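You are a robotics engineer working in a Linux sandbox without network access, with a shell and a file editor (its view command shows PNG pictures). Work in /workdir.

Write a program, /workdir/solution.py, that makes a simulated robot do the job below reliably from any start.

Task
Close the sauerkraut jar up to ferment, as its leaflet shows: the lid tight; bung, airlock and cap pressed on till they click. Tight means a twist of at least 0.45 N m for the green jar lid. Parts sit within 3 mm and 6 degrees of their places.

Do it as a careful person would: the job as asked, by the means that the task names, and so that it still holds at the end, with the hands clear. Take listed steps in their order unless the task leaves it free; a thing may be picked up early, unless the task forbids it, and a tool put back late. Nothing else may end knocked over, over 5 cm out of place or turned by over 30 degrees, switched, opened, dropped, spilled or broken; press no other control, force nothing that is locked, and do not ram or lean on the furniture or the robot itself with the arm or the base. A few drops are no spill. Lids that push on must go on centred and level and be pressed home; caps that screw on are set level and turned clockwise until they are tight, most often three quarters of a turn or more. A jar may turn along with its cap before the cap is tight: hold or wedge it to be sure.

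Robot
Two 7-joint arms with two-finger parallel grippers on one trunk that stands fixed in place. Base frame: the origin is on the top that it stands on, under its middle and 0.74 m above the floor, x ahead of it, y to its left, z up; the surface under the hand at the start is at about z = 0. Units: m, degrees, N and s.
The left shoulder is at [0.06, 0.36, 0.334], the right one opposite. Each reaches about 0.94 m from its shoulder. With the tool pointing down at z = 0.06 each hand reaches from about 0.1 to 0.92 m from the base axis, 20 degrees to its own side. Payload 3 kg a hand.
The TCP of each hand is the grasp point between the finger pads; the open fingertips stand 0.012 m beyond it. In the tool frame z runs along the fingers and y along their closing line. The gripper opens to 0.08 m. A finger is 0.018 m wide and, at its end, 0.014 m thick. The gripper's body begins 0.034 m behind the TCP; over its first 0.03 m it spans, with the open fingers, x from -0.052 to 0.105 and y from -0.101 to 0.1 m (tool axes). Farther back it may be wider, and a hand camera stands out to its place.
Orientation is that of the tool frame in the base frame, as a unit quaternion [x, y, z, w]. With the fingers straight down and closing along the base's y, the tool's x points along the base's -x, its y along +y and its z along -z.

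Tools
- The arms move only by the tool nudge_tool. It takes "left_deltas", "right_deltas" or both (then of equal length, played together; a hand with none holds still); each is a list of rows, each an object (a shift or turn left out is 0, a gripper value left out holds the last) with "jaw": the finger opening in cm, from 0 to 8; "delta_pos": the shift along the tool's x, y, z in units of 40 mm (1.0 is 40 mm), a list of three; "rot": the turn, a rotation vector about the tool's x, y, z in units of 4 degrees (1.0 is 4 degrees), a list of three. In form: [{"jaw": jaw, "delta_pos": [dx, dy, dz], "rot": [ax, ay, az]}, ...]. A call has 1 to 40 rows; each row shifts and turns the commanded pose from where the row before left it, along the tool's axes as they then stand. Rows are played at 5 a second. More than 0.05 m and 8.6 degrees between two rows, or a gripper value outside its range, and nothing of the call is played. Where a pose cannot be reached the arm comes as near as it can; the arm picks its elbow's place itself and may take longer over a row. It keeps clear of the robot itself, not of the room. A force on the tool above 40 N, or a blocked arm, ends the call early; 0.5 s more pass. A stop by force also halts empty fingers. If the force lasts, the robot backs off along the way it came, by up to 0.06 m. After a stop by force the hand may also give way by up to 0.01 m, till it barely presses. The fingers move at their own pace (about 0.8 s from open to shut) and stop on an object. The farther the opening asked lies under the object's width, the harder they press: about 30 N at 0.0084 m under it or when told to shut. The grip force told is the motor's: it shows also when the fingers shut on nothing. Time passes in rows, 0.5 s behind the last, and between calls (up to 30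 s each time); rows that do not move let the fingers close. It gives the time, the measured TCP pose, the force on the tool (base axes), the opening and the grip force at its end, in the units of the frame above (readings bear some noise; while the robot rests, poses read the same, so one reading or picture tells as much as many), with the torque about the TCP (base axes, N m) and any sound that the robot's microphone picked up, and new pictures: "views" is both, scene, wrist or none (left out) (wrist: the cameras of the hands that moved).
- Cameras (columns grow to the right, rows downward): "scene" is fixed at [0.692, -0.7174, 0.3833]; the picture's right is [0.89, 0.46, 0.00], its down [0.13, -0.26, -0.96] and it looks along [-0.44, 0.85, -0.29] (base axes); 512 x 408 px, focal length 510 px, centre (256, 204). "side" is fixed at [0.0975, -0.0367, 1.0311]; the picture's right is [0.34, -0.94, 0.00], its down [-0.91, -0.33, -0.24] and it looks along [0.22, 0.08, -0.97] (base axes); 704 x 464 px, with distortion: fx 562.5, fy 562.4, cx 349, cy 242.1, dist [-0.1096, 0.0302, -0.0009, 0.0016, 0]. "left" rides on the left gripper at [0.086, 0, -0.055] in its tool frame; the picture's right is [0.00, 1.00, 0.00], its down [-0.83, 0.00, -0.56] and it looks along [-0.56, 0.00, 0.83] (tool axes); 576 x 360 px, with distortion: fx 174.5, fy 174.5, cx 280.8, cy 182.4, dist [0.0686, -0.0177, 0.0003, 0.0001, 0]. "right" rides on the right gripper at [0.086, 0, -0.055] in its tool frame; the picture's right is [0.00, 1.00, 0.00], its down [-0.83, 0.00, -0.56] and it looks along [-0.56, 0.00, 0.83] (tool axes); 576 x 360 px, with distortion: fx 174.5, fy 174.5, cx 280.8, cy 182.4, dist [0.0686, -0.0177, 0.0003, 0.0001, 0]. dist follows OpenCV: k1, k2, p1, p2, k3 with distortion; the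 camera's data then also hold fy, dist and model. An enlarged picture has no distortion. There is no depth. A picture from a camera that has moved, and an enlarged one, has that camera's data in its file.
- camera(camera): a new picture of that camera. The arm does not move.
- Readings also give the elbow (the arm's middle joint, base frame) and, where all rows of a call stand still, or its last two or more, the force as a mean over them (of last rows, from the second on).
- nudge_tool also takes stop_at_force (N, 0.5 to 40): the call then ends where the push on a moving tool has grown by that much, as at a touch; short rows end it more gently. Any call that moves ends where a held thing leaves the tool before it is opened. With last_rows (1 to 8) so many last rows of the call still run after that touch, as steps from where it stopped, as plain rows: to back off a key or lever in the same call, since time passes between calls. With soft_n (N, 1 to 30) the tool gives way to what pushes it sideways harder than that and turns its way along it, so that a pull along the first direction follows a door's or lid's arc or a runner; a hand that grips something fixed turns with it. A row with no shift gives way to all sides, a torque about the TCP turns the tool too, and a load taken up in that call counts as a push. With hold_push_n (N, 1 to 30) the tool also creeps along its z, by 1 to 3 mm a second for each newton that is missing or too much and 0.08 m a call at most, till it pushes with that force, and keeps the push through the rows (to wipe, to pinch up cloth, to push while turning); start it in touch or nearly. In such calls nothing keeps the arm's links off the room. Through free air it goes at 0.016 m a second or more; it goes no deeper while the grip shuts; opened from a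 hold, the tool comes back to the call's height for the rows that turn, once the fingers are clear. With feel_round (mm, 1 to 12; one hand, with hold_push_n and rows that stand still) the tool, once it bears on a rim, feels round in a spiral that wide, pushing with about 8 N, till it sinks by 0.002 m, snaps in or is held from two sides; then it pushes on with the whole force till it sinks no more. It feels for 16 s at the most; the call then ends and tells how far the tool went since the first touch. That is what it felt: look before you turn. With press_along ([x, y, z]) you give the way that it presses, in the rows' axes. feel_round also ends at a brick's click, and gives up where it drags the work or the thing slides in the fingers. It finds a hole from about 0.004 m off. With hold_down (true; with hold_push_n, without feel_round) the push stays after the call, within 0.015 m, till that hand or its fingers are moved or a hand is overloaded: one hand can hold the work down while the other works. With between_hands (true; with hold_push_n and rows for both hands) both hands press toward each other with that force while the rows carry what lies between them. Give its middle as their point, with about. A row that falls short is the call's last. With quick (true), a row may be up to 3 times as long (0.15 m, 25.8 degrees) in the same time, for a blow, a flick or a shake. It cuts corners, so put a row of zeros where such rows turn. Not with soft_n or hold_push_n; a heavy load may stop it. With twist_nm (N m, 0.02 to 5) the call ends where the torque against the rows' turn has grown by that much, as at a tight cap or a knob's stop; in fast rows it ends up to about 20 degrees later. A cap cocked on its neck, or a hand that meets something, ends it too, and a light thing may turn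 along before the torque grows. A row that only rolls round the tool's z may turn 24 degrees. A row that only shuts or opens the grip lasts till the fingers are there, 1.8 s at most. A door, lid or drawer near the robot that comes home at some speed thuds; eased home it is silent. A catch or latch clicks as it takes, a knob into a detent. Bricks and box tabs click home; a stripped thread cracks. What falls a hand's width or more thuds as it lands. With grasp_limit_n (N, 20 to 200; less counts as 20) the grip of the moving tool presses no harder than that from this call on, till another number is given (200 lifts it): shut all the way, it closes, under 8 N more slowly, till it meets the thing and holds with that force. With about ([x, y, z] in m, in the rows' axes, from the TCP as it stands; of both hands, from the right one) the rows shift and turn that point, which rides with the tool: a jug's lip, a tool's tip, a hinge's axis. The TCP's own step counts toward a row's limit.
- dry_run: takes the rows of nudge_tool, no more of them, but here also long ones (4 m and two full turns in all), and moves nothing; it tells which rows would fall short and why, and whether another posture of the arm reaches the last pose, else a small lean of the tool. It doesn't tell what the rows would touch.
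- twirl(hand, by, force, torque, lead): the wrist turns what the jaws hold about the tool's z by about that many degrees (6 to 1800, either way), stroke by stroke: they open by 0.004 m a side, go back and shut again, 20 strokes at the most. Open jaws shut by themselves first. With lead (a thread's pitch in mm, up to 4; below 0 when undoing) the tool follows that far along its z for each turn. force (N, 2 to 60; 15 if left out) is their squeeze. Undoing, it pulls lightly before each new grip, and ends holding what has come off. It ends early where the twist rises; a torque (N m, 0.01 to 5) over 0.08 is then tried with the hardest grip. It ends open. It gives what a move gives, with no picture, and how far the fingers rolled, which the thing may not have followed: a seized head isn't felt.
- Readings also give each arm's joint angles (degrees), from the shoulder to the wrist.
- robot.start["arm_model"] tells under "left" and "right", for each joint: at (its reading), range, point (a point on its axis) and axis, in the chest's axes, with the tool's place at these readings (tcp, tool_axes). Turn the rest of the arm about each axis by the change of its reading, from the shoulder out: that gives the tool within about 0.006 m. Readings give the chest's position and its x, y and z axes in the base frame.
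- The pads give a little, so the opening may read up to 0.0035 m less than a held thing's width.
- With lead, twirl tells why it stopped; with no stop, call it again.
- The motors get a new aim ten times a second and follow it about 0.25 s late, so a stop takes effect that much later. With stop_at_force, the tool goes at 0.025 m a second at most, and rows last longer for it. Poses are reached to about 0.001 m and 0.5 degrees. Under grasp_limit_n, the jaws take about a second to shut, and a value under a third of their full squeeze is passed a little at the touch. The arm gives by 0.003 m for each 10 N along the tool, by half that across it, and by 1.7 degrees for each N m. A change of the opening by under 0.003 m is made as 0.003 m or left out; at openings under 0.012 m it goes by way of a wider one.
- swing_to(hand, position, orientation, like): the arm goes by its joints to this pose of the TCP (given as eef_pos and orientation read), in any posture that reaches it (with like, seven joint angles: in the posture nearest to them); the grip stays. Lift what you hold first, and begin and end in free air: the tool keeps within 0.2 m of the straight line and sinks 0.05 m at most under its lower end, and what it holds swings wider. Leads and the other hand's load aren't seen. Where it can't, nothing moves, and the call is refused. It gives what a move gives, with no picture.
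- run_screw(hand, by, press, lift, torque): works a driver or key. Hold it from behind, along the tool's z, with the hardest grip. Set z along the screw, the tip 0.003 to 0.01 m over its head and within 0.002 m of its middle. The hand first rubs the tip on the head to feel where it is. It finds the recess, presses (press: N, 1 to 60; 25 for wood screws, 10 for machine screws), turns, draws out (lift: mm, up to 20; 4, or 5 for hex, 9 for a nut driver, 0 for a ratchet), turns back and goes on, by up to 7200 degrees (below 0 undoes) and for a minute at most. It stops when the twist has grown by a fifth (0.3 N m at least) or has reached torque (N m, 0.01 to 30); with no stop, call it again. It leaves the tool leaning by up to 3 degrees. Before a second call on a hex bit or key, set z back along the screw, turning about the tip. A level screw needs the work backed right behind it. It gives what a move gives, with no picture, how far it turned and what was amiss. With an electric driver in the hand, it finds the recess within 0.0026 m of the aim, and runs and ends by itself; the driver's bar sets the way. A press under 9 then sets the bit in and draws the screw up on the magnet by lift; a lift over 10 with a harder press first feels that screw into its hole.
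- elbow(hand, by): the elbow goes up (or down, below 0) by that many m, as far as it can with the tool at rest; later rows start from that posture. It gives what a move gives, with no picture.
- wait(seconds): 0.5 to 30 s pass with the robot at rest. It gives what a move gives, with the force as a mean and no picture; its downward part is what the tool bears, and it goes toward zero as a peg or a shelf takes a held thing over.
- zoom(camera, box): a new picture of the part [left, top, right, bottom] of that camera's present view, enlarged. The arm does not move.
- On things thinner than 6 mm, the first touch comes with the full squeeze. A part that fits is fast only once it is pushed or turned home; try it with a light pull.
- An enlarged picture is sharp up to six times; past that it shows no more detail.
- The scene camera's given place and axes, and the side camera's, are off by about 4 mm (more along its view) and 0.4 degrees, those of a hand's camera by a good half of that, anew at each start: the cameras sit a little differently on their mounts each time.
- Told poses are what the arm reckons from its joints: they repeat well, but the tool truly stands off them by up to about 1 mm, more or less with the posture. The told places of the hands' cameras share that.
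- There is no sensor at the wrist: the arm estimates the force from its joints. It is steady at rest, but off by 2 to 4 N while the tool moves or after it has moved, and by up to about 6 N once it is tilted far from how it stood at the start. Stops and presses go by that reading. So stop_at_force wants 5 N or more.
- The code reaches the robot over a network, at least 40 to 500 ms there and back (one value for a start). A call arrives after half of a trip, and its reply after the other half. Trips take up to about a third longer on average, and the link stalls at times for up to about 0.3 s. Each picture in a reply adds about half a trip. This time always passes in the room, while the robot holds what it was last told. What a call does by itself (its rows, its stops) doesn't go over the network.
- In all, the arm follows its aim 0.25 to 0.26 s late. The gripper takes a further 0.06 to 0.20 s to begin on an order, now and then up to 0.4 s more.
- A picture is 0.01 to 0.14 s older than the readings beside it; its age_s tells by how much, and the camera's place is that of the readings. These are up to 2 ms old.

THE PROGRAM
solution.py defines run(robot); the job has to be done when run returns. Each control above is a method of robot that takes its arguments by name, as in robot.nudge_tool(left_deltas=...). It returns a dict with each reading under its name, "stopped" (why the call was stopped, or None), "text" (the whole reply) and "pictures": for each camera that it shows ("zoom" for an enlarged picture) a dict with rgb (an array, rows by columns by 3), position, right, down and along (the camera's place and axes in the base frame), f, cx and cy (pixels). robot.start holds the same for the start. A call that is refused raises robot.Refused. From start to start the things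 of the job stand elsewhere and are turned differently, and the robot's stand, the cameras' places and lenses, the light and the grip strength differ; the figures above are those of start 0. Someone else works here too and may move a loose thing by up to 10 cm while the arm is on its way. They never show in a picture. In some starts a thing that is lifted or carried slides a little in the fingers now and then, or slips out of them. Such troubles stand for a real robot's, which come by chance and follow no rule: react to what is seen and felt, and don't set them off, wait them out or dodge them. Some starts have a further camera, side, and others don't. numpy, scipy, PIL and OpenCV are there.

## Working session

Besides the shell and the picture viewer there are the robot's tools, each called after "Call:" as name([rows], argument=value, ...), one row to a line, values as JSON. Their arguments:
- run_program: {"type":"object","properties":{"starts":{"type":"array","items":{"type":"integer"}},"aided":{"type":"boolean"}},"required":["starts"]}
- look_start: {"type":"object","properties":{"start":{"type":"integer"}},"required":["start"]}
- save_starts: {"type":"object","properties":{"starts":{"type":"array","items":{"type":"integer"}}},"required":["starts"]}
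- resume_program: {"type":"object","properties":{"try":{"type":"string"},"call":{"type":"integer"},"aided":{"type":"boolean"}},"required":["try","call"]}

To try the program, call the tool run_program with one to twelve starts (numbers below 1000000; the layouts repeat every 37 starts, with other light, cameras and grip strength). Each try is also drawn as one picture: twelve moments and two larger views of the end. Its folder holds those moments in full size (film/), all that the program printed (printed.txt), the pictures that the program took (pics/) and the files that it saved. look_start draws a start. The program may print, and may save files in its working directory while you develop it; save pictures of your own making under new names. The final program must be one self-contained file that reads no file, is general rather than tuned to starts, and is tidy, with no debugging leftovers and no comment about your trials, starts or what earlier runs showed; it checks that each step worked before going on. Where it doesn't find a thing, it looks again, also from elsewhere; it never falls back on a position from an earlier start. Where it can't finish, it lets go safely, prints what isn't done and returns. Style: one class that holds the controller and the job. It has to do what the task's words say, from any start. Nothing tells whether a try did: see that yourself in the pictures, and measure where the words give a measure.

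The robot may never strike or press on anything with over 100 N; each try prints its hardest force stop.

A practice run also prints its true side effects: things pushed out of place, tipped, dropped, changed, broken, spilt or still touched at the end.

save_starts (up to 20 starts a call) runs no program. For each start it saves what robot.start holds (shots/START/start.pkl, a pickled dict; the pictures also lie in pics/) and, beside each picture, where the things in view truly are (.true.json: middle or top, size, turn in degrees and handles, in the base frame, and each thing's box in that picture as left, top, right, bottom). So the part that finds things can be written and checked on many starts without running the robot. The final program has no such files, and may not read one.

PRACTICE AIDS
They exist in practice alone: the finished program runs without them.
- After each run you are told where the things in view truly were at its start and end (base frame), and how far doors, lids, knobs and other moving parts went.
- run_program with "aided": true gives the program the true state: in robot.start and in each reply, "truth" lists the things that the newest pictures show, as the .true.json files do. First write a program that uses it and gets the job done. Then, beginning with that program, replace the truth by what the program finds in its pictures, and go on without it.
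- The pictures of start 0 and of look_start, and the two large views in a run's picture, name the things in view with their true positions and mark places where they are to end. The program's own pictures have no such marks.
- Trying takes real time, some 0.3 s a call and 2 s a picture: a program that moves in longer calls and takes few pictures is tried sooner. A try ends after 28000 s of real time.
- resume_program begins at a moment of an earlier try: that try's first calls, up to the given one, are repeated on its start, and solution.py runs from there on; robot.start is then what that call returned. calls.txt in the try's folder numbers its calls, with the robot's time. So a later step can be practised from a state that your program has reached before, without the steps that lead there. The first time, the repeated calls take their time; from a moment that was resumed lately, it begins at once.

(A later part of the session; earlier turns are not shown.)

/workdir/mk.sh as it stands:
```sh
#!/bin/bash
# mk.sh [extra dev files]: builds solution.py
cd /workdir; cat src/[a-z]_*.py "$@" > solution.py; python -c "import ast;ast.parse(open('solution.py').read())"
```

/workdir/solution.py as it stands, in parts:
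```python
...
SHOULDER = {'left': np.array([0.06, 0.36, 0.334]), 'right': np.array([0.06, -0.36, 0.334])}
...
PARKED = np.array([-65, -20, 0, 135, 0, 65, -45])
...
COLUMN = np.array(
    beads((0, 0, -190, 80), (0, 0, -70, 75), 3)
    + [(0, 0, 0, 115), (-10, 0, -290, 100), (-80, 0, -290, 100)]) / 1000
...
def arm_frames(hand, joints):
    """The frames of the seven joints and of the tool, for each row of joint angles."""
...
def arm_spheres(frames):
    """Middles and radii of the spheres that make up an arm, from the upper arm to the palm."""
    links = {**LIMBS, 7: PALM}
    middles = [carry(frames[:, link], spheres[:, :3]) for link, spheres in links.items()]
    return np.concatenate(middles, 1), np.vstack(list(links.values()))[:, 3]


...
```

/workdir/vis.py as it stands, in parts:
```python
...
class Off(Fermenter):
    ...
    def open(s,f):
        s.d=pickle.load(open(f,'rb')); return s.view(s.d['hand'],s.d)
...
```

```bash
cd /workdir; ls runs | tr '\n' ' '; echo; grep -H "MOVED" runs/*/log.txt | cut -c1-170 | head -40; cat pl.sh fake.py; cat lg; cat mkres.py
```

```text
003_start0 004_start0 005_start0 006_start15 007_start15 008_start15 009_start15 010_start15 011_start15 012_start15 013_start15 014_start13 014_start2 014_start21 014_start28 014_start34 014_start8 015_start15 015_start3 016_start15 016_start3 017_start15 018_start15 019_start15 020_start15 021_start15 022_start15 023_start15 024_start15 025_start15 026_start0 026_start1 026_start3 026_start4 026_start5 026_start6 027_start0 027_start1 027_start3 027_start4 028_start4 029_start0 030_start0 031_start0 032_start0 033_start0 034_start0 035_start0 036_start0 037_start0 038_start0 039_start0 040_start0 041_start0 042_start0 043_start0 044_start0 045_start0 
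runs/026_start3/log.txt:[152 225] !! MOVED jar [0.409, -0.016, 0.059] 0 -> [0.408, -0.012, 0.059] 0
runs/026_start3/log.txt:[152 225] !! MOVED guard [0.408, -0.018, 0.097] 0 -> [0.407, -0.013, 0.097] 0
runs/026_start3/log.txt:[152 225] !! MOVED weight [0.407, -0.018, 0.098] 0 -> [0.406, -0.013, 0.098] 0
runs/026_start3/log.txt:[175 270] !! MOVED bung [0.292, -0.215, 0.022] 0 -> [0.29, -0.209, 0.022] 0
runs/026_start4/log.txt:[138 194] !! MOVED guard [0.347, -0.048, 0.097] 0 -> [0.34, -0.052, 0.097] 0
runs/026_start4/log.txt:[138 194] !! MOVED weight [0.347, -0.049, 0.098] 0 -> [0.34, -0.053, 0.098] 0
runs/026_start5/log.txt:[167 337] !! MOVED jar [0.334, 0.029, 0.059] 0 -> [0.328, 0.035, 0.059] 0
runs/026_start5/log.txt:[167 337] !! MOVED guard [0.333, 0.027, 0.097] 0 -> [0.328, 0.033, 0.097] 0
runs/026_start5/log.txt:[167 337] !! MOVED weight [0.333, 0.028, 0.098] 0 -> [0.328, 0.033, 0.098] 0
runs/026_start5/log.txt:[174 361] !! MOVED jar [0.328, 0.035, 0.059] 0 -> [0.327, 0.029, 0.059] 0
runs/026_start5/log.txt:[174 361] !! MOVED guard [0.328, 0.033, 0.097] 0 -> [0.326, 0.026, 0.097] 0
runs/026_start5/log.txt:[174 361] !! MOVED weight [0.327, 0.034, 0.098] 0 -> [0.326, 0.027, 0.098] 0
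runs/026_start5/log.txt:[177 369] !! MOVED jar [0.327, 0.029, 0.059] 0 -> [0.321, 0.033, 0.059] 0
runs/026_start5/log.txt:[177 369] !! MOVED guard [0.326, 0.026, 0.097] 0 -> [0.32, 0.029, 0.097] 0
runs/026_start5/log.txt:[177 369] !! MOVED weight [0.326, 0.027, 0.098] 0 -> [0.319, 0.03, 0.098] 0
runs/026_start5/log.txt:[178 371] !! MOVED jar [0.321, 0.033, 0.059] 0 -> [0.311, 0.032, 0.059] 0
runs/026_start5/log.txt:[178 371] !! MOVED guard [0.32, 0.029, 0.097] 0 -> [0.312, 0.029, 0.097] 0
runs/026_start5/log.txt:[178 371] !! MOVED weight [0.319, 0.03, 0.098] 0 -> [0.312, 0.03, 0.098] 0
runs/026_start5/log.txt:[188 390] !! MOVED jar [0.311, 0.031, 0.059] 0 -> [0.307, 0.038, 0.059] 0
runs/026_start5/log.txt:[188 390] !! MOVED guard [0.313, 0.031, 0.097] 0 -> [0.309, 0.037, 0.097] 0
runs/026_start5/log.txt:[188 390] !! MOVED weight [0.312, 0.031, 0.098] 0 -> [0.309, 0.037, 0.098] 0
runs/026_start5/log.txt:[209 442] !! MOVED leaflet [0.623, -0.027, 0.133] 0 -> [0.629, -0.032, 0.133] 0
runs/027_start0/log.txt:[209 303] !! MOVED jar [0.29, 0.013, 0.059] 0 -> [0.287, 0.017, 0.059] 0
runs/027_start0/log.txt:[209 303] !! MOVED guard [0.291, 0.013, 0.097] 0 -> [0.287, 0.016, 0.097] 0
runs/027_start0/log.txt:[209 303] !! MOVED weight [0.291, 0.012, 0.098] 0 -> [0.288, 0.016, 0.098] 0
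runs/027_start0/log.txt:[265 397] !! MOVED jar [0.287, 0.017, 0.059] 0 -> [0.287, 0.017, 0.129] 0
runs/027_start0/log.txt:[265 397] !! MOVED guard [0.288, 0.016, 0.097] 0 -> [0.288, 0.016, 0.167] 0
runs/027_start0/log.txt:[265 397] !! MOVED weight [0.288, 0.016, 0.098] 0 -> [0.288, 0.015, 0.168] 0
runs/027_start0/log.txt:[266 399] !! MOVED jar [0.287, 0.017, 0.129] 0 -> [0.292, 0.011, 0.108] 0
runs/027_start0/log.txt:[270 401] !! MOVED jar [0.292, 0.012, 0.108] 0 -> [0.304, -0.022, 0.289] 3
runs/027_start0/log.txt:[271 404] !! MOVED jar [0.304, -0.022, 0.289] 3 -> [0.251, 0.027, 0.489] 3
runs/027_start0/log.txt:[274 407] !! MOVED jar [0.251, 0.026, 0.489] 3 -> [0.287, 0.056, 0.34] 1
runs/027_start0/log.txt:[277 410] !! MOVED jar [0.287, 0.056, 0.341] 1 -> [0.439, 0.002, 0.341] 3
runs/027_start0/log.txt:[280 414] !! MOVED jar [0.439, 0.002, 0.34] 2 -> [0.366, -0.15, 0.341] 1
runs/027_start0/log.txt:[283 418] !! MOVED jar [0.366, -0.15, 0.341] 1 -> [0.327, 0.284, 0.34] 1
runs/027_start0/log.txt:[286 422] !! MOVED jar [0.327, 0.284, 0.34] 1 -> [0.286, 0.52, 0.34] 0
runs/027_start0/log.txt:[289 426] !! MOVED jar [0.287, 0.52, 0.339] 0 -> [0.54, 0.455, 0.339] 2
runs/031_start0/log.txt:[219 312] !! MOVED jar [0.295, 0.012, 0.059] 0 -> [0.291, 0.012, 0.059] 0
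runs/036_start0/log.txt:[230 316] !! MOVED bung [0.375, -0.141, 0.022] 0 -> [0.372, -0.145, 0.023] 22
runs/036_start0/log.txt:[231 319] !! MOVED bung [0.372, -0.145, 0.023] 22 -> [0.361, -0.156, 0.021] 90
sed -e 's/ q \[[^]]*\]//' -e 's/like \[[^]]*\]//' -e 's/the commanded pose now lies.*//' -e 's/ err None//' -e 's/ stop None \[\]//' -e 's/ right t=/ t=/' $1/printed.txt | cut -c1-${2:-260}
import pickle,json,glob,numpy as np
class Fake:
    """kinematic stand-in for offline checks"""
    class Refused(Exception): pass
    def __init__(f,s,ns):
        f.start=pickle.load(open(f'/workdir/shots/{s}/start.pkl','rb')); f.ns=ns; T={}
        for p in glob.glob(f'/workdir/shots/{s}/pics/*.true.json'):
            for t in json.load(open(p))['things']: T[t['name']]=t
        f.start['truth']=list(T.values()); f.r=dict(f.start)
    def swing_to(f,hand,position,orientation,like):
        f.r=dict(f.r); f.r['clock']+=0.9+abs(np.array(like)-f.r[hand+'_joint angles']).max()/38
        f.r.update({hand+'_eef_pos':position,hand+'_orientation':orientation,hand+'_joint angles':list(np.round(like,1))}); return f.r
    def wait(f,seconds): return f.r
    def camera(f,camera): return f.r
    def zoom(f,camera,box): return {'pictures':{'zoom':{'box':box}}}
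#!/bin/bash
# lg [run prefix] : prints a log compactly
d=$(ls -d /workdir/runs/${1:-}* | tail -1); echo $d; grep -v ' search ' $d/log.txt | sed 's/nudge_tool//; s/.press_along[^]]*]//; s/ hand): the force on the tool changed.*mu[ch ]* / F /; s/(left\|(right//; s/ \[\] / /' | cut -c1-${2:-250}
# mkres.py SNAPGLOB 'body of MAIN' : builds a resume program
import sys,glob,pickle,base64,zlib,os,numpy as np
f=glob.glob(sys.argv[1])[0]; d=pickle.load(open(f,'rb')); d.pop('reading')
d['lens']={h:d['lens'][h] for h in ('left','right')}
for h in d['lens']: d['lens'][h]['rgb']=d['lens'][h]['rgb'].shape
n=int(os.path.basename(f)[1:4])
open('dev/_res.py','w').write('''import base64,zlib
BLOB=%r
def run(robot):
    robot.start.setdefault('pictures',{})
    s=Dev(robot); s.__dict__.update(pickle.loads(zlib.decompress(base64.b64decode(BLOB))))
    for h in s.lens: s.lens[h]['rgb']=np.zeros(s.lens[h]['rgb'],np.uint8)
    s.robot.n=%d; s.settled=False
    try: MAIN(s)
    except Exception as e:
        s.log(traceback.format_exc()[-500:]); s.snap('fail'); print('FAILED',repr(e))
    final(s)
def MAIN(s):
'''%(base64.b64encode(zlib.compress(pickle.dumps(d))),n)+''.join('    '+l+'\n' for l in sys.argv[2].split('\n')))
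os.system('./mk.sh dev/log.py dev/_res.py'); print('resume',f.split('/')[1],n)
```

```bash
cd /workdir; grep -l choose_grip t*.py; for f in $(grep -l choose_grip t*.py | tail -1); do cat $f; done; ./lg 027_start3 200 | grep -v " v[0-9]" | tail -22; ./lg 027_start0 200 | grep -v " v[0-9]" | head -60
```

```text
[57 67] * off seat guard [0.7 0.3 0.4]
[57 67] now guard [-1 -1 98] t0
[57 67] === add weight
[61 73] take weight right tcp [-0.  0. 24.] tilt 0 open 0.038 [ 56.5  25.4  17.2 123.4 -37.5  33.6 -32. ]
[72 96] * closed at 0.0256 32.9
[73 98]     right {} stopped in row 5  hand): the held thing left the tool; the comma F [-1.  -0.2 -1.3] T [-0.04, -0.27, -0.23] at [231.8 182.8  94.1]
[73 98] held 0.014 0.0
[77 102] * TROUBLE the weight does not sit right in the fingers
[77 102] d
    self.set_on(name)
    ~~~~~~~~~~~^^^^^^
  File "solution.py", line 1125, in set_on
    self.check_load()
    ~~~~~~~~~~~~~~~^^
  File "solution.py", line 1384, in check_load
    old=s.load.pose; Fermenter.check_load(s); m=SHAPES[s.load.name].middle[None]
                     ~~~~~~~~~~~~~~~~~~~~^^^
  File "solution.py", line 1106, in check_load
    raise self.Trouble(f'the {name} does not sit right in the fingers')
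<run_path>.Fermenter.Trouble: the weight does not sit right in the fingers

[78 102] FINAL guard [-1 -1 98] t0 weight [-179  202   21] t13 seal [104 394  11] t7 lid [ 27 191  28] t0 bung [-119 -200   22] t0 body [-119  -71   21] t75 bell [ -95 -268   18] t0 cap [ -10 -114   1
/workdir/runs/027_start0
[31 27] === add guard
[36 39] take guard left tcp [ 0.   0.  26.9] tilt 0 open 0.024 [  12.    12.5  -36.4  150.5 -146.5  -27.5  -44. ]
[45 56] * closed at 0.011 27.9
[46 58] held 0.011 28.1
[47 58] * refused [  13.6   12.4  -38.1  150.8 -146.   -27.6  -44.6] -> [ 26.8   6.4 -24.3 151.4 -97.1  -7.3 -48.4]
[57 70]   in hand moved [0.8 0.4 0.2] [-0.3  0.   0. ]
[61 79]     left {'stop_at_force': 6} stopped in row 25  F F [0.4 0.  1.3] T [-0.2, -0.12, 0.03] at [292.2   9.9 107.4]
[61 79] * set on 0.3
[68 85] * off seat guard [0.6 0.2 0.3]
[68 85] now guard [ 0  0 98] t0
[68 85] === add weight
[72 91] take weight right tcp [ 0.  0. 24.] tilt 0 open 0.038 [ 50.9  37.6  22.7 103.3 -19.8  43.3 -44. ]
[82 114] * closed at 0.0255 30.4
[83 116] held 0.0255 29.9
[86 119]   in hand moved [-0.2  0.2  0.9] [-0.5  0.4  0. ]
[90 128]     right {'stop_at_force': 6} stopped in row 24  F F [ 0.3 -0.2  0.6] T [-0.05, 0.04, 0.1] at [292.3  10.5 109.3]
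[90 128] * set on 0.2
[97 134] * off seat weight [0.4 0.5 0.4]
[97 134] now guard [ 1 -1 97] t0 weight [ 1 -1 98] t0
[97 134] === add seal
[102 144] take seal left tcp [-12.9 -39.5  13. ] tilt 0 open 0.0205 [  -5.3   13.9    7.2  142.8    8.6   29.8 -128. ]
[109 156] * closed at 0.0081 29.9
[110 158] held 0.0081 29.9
[113 161]   in hand moved [-0.1  1.1  1.3] [-1.5 -1.   0. ]
[117 167]     left {'stop_at_force': 6} stopped in row 5  F F [-0.5 -1.6  0.6] T [0.17, -0.17, -0.11] at [325.9 -11.8 130.6]
[117 167] * set on 6.8
[124 173] * off seat seal [0.8 5.4 0.7]
[133 187] * press [ 0.5  2.3 24.6]: 0.5
[140 193] * off seat seal [ 0.8 -0.1  0.1]
[140 193] now guard [ 1 -1 97] t0 weight [ 1 -1 98] t0 seal [  0  -1 117] t0
[140 193] === add lid
[143 197] take lid left tcp [-0.   0.  34.4] tilt 0 open 0.0592 [ 54.1  -1.3 -29.9 160.8  -2.   20.3 -44. ]
[150 210] * closed at 0.0472 30.0
[151 211] held 0.0472 30.3
[155 215]   in hand moved [-0.7  0.  -0.9] [-0.2  0.3  0. ]
[159 222]     left {'stop_at_force': 6} stopped in row 10  F F [-1.3  0.9  1.3] T [0.07, -0.06, -0.01] at [291.8  11.8 147. ]
[159 222] * set on 7.9
[166 227] * off seat lid [0.1 6.3 0.4]
[172 244] * screw 230 [-1.1  0.   4.1] 0.1445
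[178 249] * off seat lid [0.2 2.  0.2]
[184 265] * screw 0 [1.9 2.5 3.4] 0.1414
[190 270] * off seat lid [ 0.1 -0.9  0.3]
[190 270] * wedge -235.7 [335.8 -13.4  76.2] [-0.7  0.4 -0.6] [  13.9   29.    17.7  128.1   43.6   63.5 -152. ]
[201 294]     right {'stop_at_force': 6} stopped in row 19  F F [-0.8 -2.3  2.6] T [0.29, -0.34, 0.08] at [335.5 -13.9  76.2]
[208 303] * braced [-10.7   6.7   3.5] [ 13.4 -13.1  -1.2]
[209 303] !! MOVED jar [0.29, 0.013, 0.059] 0 -> [0.287, 0.017, 0.059] 0
[209 303] !! MOVED guard [0.291, 0.013, 0.097] 0 -> [0.287, 0.016, 0.097] 0
[209 303] !! MOVED weight [0.291, 0.012, 0.098] 0 -> [0.288, 0.016, 0.098] 0
[209 312] * tighten 35 [0.17, -0.15, 0.13] [0.17, -0.3, -0.11] [ 6.1 -3.5  1.6]
[252 380] * TROUBLE the seal is nowhere to be seen
[254 382] === add lid
[257 385] take lid left tcp [ 0.  -0.  36.5] tilt 0 open 0.0592 [ 43.6 -12.6  13.4 152.4   4.3  39.9 -56. ]
[264 397] * closed at 0.0471 30.0
[265 397] !! MOVED jar [0.287, 0.017, 0.059] 0 -> [0.287, 0.017, 0.129] 0
[265 397] !! MOVED guard [0.288, 0.016, 0.097] 0 -> [0.288, 0.016, 0.167] 0
[265 397] !! MOVED weight [0.288, 0.016, 0.098] 0 -> [0.288, 0.015, 0.168] 0
[265 399] held 0.0471 30.6
[266 399] !! MOVED jar [0.287, 0.017, 0.129] 0 -> [0.292, 0.011, 0.108] 0
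[268 401]   in hand moved [ 0.8 -0.2 -0. ] [ 0.1 -0.   0. ]
```

```bash
cd /workdir; ./lg 027_start1 330 | grep -v " v[0-9]" | head -14; ./lg 027_start4 330 | grep -v " v[0-9]" | head -24; cat dev/* | wc -l; ls dev; ls shots | tr '\n' ' '; ls /tmp/*.py
```

```text
/workdir/runs/027_start1
[1 3]    swing_to left {'hand': 'left'}  ['head pan, tilt: [21.5, 63.2]'] F [ 0.  -0.1  0.7] T [0.33, -0.01, -0.09] at [529.2 592.1 364. ]
[2 5]    swing_to left {'hand': 'left'}  ['head pan, tilt: [21.5, 63.2]'] F [ 0.8 -0.3 -0.2] T [0.24, 0.08, -0.08] at [246.9 758.5 365. ]
[3 7]    swing_to right {'hand': 'right'}  ['head pan, tilt: [21.5, 63.2]'] F [ 0.8 -0.4  1.5] T [-0.04, 0.12, -0.11] at [ 368.4 -153.8  423.7]
[4 8]    wait right {'seconds': 0.5}  ['head pan, tilt: [21.5, 63.2]'] F [ 0.5 -0.5  1. ] T [-0.09, 0.11, -0.13] at [ 368.8 -153.8  423.4]
[19 17]    swing_to right {'hand': 'right'}  ['head pan, tilt: [21.5, 63.2]'] F [2.9 0.9 0.1] T [-0.2, 0.44, -0.13] at [ 452.2 -472.1  394. ]
[20 19]    swing_to right {'hand': 'right'}  ['head pan, tilt: [21.5, 63.2]'] F [ 1.4  0.3 -1.5] T [-0.14, 0.29, -0.13] at [ 245.5 -759.3  364.9]
[21 23]    swing_to left {'hand': 'left'}  ['head pan, tilt: [21.5, 63.2]'] F [ 0.6 -0.3 -0.1] T [0.16, -0.1, -0.11] at [328.8 284.4 423.1]
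[22 24]    wait right {'seconds': 0.5}  ['head pan, tilt: [21.5, 63.2]'] F [ 1.  -0.8 -1.3] T [0.01, 0.23, -0.12] at [ 246.  -759.   364.7]
[29 24] === add guard
[30 30]    swing_to left {'hand': 'left'}  ['head pan, tilt: [21.5, 63.2]'] F [ 1.3  0.3 -0.6] T [0.27, -0.03, -0.08] at [318.7 362.8 355.6]
[31 31]    swing_to left {'hand': 'left'}  ['head pan, tilt: [21.5, 63.2]'] F [2.1 0.2 0. ] T [-0.03, 0.14, -0.08] at [283.4 402.7 270.8]
[32 33]    swing_to left {'hand': 'left'}  ['head pan, tilt: [21.5, 63.2]'] F [1.5 1.  0.4] T [-0.06, 0.02, 0.12] at [225.4 405.7 190.4]
[33 34]    wait right {'seconds': 0.5}  ['head pan, tilt: [21.5, 63.2]'] F [ 0.9 -0.3 -1.3] T [-0.09, 0.32, -0.03] at [ 245.9 -759.1  364.8]
/workdir/runs/027_start4
[32 27] === add guard
[37 36] take guard right tcp [ 0.   0.  26.9] tilt 0 open 0.024 [ 55.4  38.9  22.3 100.3 -20.1  45.1 -44. ]
[41 46] * refused [ -4.4  -6.5  19.4 120.3  -0.8  52.2 -35.5] -> [ 55.4  38.9  22.3 100.3 -20.1  45.1 -44. ]
[44 48] * refused [ 34.9  23.7  22.  107.3 -14.2  47.3 -41.1] -> [ 55.4  38.9  22.3 100.3 -20.1  45.1 -44. ]
[47 51] * refused [ 47.   34.1  23.8 102.8 -19.5  45.9 -42.1] -> [ 55.4  38.9  22.3 100.3 -20.1  45.1 -44. ]
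[47 51] * TROUBLE the right arm does not swing there
[49 53] === add guard
[55 64] take guard right tcp [ 0.   0.  26.9] tilt 0 open 0.024 [ 56.   38.7  21.6 100.4 -19.4  44.9 -50. ]
[59 74] * refused [-10.4   4.   29.1 112.6 -13.6  55.7 -52.7] -> [ 56.   38.7  21.6 100.4 -19.4  44.9 -50. ]
[62 78] * refused [ 33.5  27.1  24.5 104.6 -17.5  48.5 -51. ] -> [ 56.   38.7  21.6 100.4 -19.4  44.9 -50. ]
[65 80] * refused [ 48.6  34.7  22.5 102.1 -18.8  46.  -50.2] -> [ 56.   38.7  21.6 100.4 -19.4  44.9 -50. ]
[65 80] * TROUBLE the right arm does not swing there
[67 81] === add guard
[74 94] take guard right tcp [-0.   0.  26.9] tilt 0 open 0.024 [ 55.5  38.8  22.1 100.3 -20.   45.  -44. ]
[78 104] * refused [ -4.   -1.6  23.2 114.9 -14.2  57.3 -60.6] -> [ 55.5  38.8  22.1 100.3 -20.   45.  -44. ]
[81 107] * refused [ 35.   25.5  23.3 105.1 -18.7  49.5 -49.1] -> [ 55.5  38.8  22.1 100.3 -20.   45.  -44. ]
[84 109] * refused [ 47.9  34.7  23.4 101.7 -20.1  47.1 -45.3] -> [ 55.5  38.8  22.1 100.3 -20.   45.  -44. ]
[84 109] * TROUBLE the right arm does not swing there
[84 109] lf.take(name, grip)
    ~~~~~~~~~^^^^^^^^^^^^
  File "solution.py", line 1382, in take
    Fermenter.take(s,name,grip); s.log('held',s.opening(grip.hand),s.reading[grip.hand+'_grip_force'])
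    ~~~~~~~~~~~~~~^^^^^^^^^^^^^
514
_res.py
collect.py
e1.py
e2.py
e3.py
e4.py
e5.py
e6.py
e7.py
e8.py
kin0.py
lib0.py
log.py
x1.txt
0 1 10 11 12 13 14 15 16 17 18 19 2 20 21 22 23 24 25 26 27 28 29 3 30 31 32 33 34 35 36 4 5 6 7 8 9 /tmp/x.py
```

```bash
cd /workdir; ./lg 027_start1 400 | grep -v " v[0-9]" | grep -v "head pan" | head -8 ; grep refused runs/027_start4/log.txt | head -3 | cut -c100-400; ./mk.sh dev/log.py; cat > /tmp/t.py <<'E'
import sys; sys.path.insert(0,'/workdir')
from solution import *
import pickle,glob
for run in ('027_start4','027_start1','027_start0','027_start3'):
  for f in sorted(glob.glob(f'runs/{run}/s*_take_*.pkl'))[:2]:
    d=pickle.load(open(f,'rb')); n=f.split('_')[-1][:-4]; print(f,d['poses'][n][:3,3]*1000)
for q in ([47.,34.1,23.8,102.8,-19.5,45.9,-42.1],[55.4,38.9,22.3,100.3,-20.1,45.1,-44],[50.9,37.6,22.7,103.3,-19.8,43.3,-44],[56.5,25.4,17.2,123.4,-37.5,33.6,-32.]):
    fr=arm_frames('right',np.array(q)); m,r=arm_spheres(fr)
    col=COLUMN+[*SHOULDER['left'],0]
    om,orr=arm_spheres(arm_frames('left',PARKED))
    g=cdist(m[0],col[:,:3])-col[:,3]-r[:,None]; g2=cdist(m[0],om[0])-orr-r[:,None]
    print(fr[0,7,:3,3],g.min()*1000,np.unravel_index(g.argmin(),g.shape),g2.min()*1000,np.unravel_index(g2.argmin(),g2.shape))
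E
python /tmp/t.py
```

```text
/workdir/runs/027_start1
[29 24] === add guard
[34 34] take guard right tcp [-0.  -0.  26.9] tilt 30 open 0.024 [ 37.4  69.6  55.1  77.8 -30.   44.6 -62. ]
[38 45] * refused [ -2.8  25.7  59.8 100.7 -23.7  59.1 -58.1] -> [ 37.4  69.6  55.1  77.8 -30.   44.6 -62. ]
[41 48] * refused [ 24.7  54.1  55.6  85.3 -26.6  49.6 -61.4] -> [ 37.4  69.6  55.1  77.8 -30.   44.6 -62. ]
[43 50] * refused [ 29.1  58.7  54.8  83.2 -26.8  47.3 -62. ] -> [ 33.3  64.1  55.   80.5 -28.4  46.  -62. ]
[43 50] * TROUBLE the right arm does not swing there
[45 51] === add guard
.1 -44. ]
.1 -44. ]
.1 -44. ]
runs/027_start4/s037_take_guard.pkl [227.7 279.8   9.2]
runs/027_start4/s055_take_guard.pkl [227.7 280.    9.5]
runs/027_start1/s034_take_guard.pkl [195.9 395.7   9. ]
runs/027_start1/s051_take_guard.pkl [195.9 396.1   9. ]
runs/027_start0/s036_take_guard.pkl [318.4 397.    5.9]
runs/027_start0/s072_take_weight.pkl [262.8 257.9   9.4]
runs/027_start3/s035_take_guard.pkl [383.  355.9   8. ]
runs/027_start3/s061_take_weight.pkl [235.7 184.    7.1]
[0.3 0.3 0.1] 69.7865806892492 (np.int64(9), np.int64(3)) 122.89825529097715 (np.int64(9), np.int64(0))
[0.2 0.3 0.1] 7.119631257067841 (np.int64(11), np.int64(3)) 85.53556922570091 (np.int64(9), np.int64(0))
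[0.3 0.3 0.1] 47.091043124236634 (np.int64(9), np.int64(3)) 117.01193460025632 (np.int64(9), np.int64(0))
[0.2 0.2 0.1] 34.8399656058191 (np.int64(11), np.int64(3)) 95.52586887644635 (np.int64(11), np.int64(0))
```

```bash
cd /workdir; python - <<'E'
import json,glob
T={}
for p in glob.glob('shots/21/pics/*.true.json'):
    for t in json.load(open(p))['things']: T[t['name']]=t
for t in T.values(): print({k:v for k,v in t.items() if k!='box'})
E
ls -t t*.py | head -4; cat t19.py | head -40; grep -l "fake" t*.py
```

```text
{'name': 'sauerkraut jar', 'centre': [0.324, -0.002, 0.059], 'size': [0.108, 0.108, 0.118], 'yaw': 117.0, 'tilt': 0, 'foot_top_z': [0.0, 0.118]}
{'name': 'cabbage guard', 'centre': [0.265, 0.324, 0.027], 'size': [0.078, 0.078, 0.035], 'yaw': -99.0, 'tilt': 0, 'foot_top_z': [0.009, 0.044]}
{'name': 'stoneware weight', 'centre': [0.248, 0.176, 0.022], 'size': [0.068, 0.068, 0.029], 'yaw': 137.0, 'tilt': 14, 'foot_top_z': [-0.004, 0.047]}
{'name': 'jar seal', 'centre': [0.429, 0.336, 0.015], 'size': [0.092, 0.092, 0.012], 'yaw': 130.0, 'tilt': 0, 'foot_top_z': [0.009, 0.021]}
{'name': 'airlock bell', 'centre': [0.37, -0.176, 0.027], 'size': [0.021, 0.021, 0.035], 'yaw': -58.0, 'tilt': 0, 'foot_top_z': [0.009, 0.044]}
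{'name': 'green jar lid', 'centre': [0.443, 0.173, 0.028], 'size': [0.101, 0.101, 0.037], 'yaw': -87.0, 'tilt': 0, 'foot_top_z': [0.009, 0.046]}
{'name': 'rubber bung', 'centre': [0.448, -0.064, 0.013], 'size': [0.026, 0.026, 0.025], 'yaw': -69.0, 'tilt': 180, 'foot_top_z': [0.0, 0.025]}
{'name': 'airlock body', 'centre': [0.368, -0.293, 0.018], 'size': [0.036, 0.036, 0.075], 'yaw': -100.0, 'tilt': 90, 'foot_top_z': [-0.007, 0.043]}
{'name': 'airlock cap', 'centre': [0.281, -0.119, 0.013], 'size': [0.042, 0.042, 0.013], 'yaw': -150.0, 'tilt': 20, 'foot_top_z': [-0.003, 0.029]}
{'name': 'fermenting jar leaflet', 'centre': [0.629, 0.022, 0.133], 'size': [0.42, 0.193, 0.265], 'yaw': -92.0, 'tilt': 0, 'foot_top_z': [0.0, 0.265]}
{'name': 'jar parts board', 'centre': [0.38, 0.229, 0.005], 'size': [0.25, 0.25, 0.009], 'yaw': -87.0, 'tilt': 0, 'foot_top_z': [0.0, 0.009]}
{'name': 'airlock board', 'centre': [0.364, -0.183, 0.017], 'size': [0.16, 0.16, 0.033], 'yaw': -94.0, 'tilt': 0, 'foot_top_z': [0.0, 0.033]}
tr.py
t19.py
t18.py
t17.py
from vis import *
for f in ('runs/026_start6/v020.pkl','runs/026_start6/v026.pkl','runs/026_start6/v029.pkl','runs/026_start3/v000.pkl','runs/026_start6/v000.pkl'):
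    o=Off(); v=o.open(f); o.picture=lambda *a:v; t=time.time(); o.calibrate(v.hand); print((CAMERA-o.camera[v.hand])[:3,3]*1000,time.time()-t)
for f in sorted(glob.glob('runs/02[3-6]*/v*.pkl')):
    d=pickle.load(open(f,'rb'))
    if d.get('by')!='check_load': continue
    o=Off(); o.__dict__.update(d['state']); v=o.open(f); o.picture=lambda *a:v; t=time.time(); old=o.load.pose; n=o.load.name; m=SHAPES[n].middle[None]; o.load.width=[w for w in STEPS[n].holds[:,1] if w>d['opening']-0.003][0]
    try: o.check_load()
    except Exception as e: print(e)
    b=max(o.fits,key=lambda f:f[0]); print(f[5:],n,'%.2f %.2f %.2f'%b[:3],(carry(o.load.pose,m)-carry(old,m))[0]*1000,turn_of(swivel(old[:3,2],o.load.pose[:3,2])),'err',(carry(b[3],m)[0]-d['truth'][NAMES[n]]['centre'])*1000,'%.1fs'%(time.time()-t))
```

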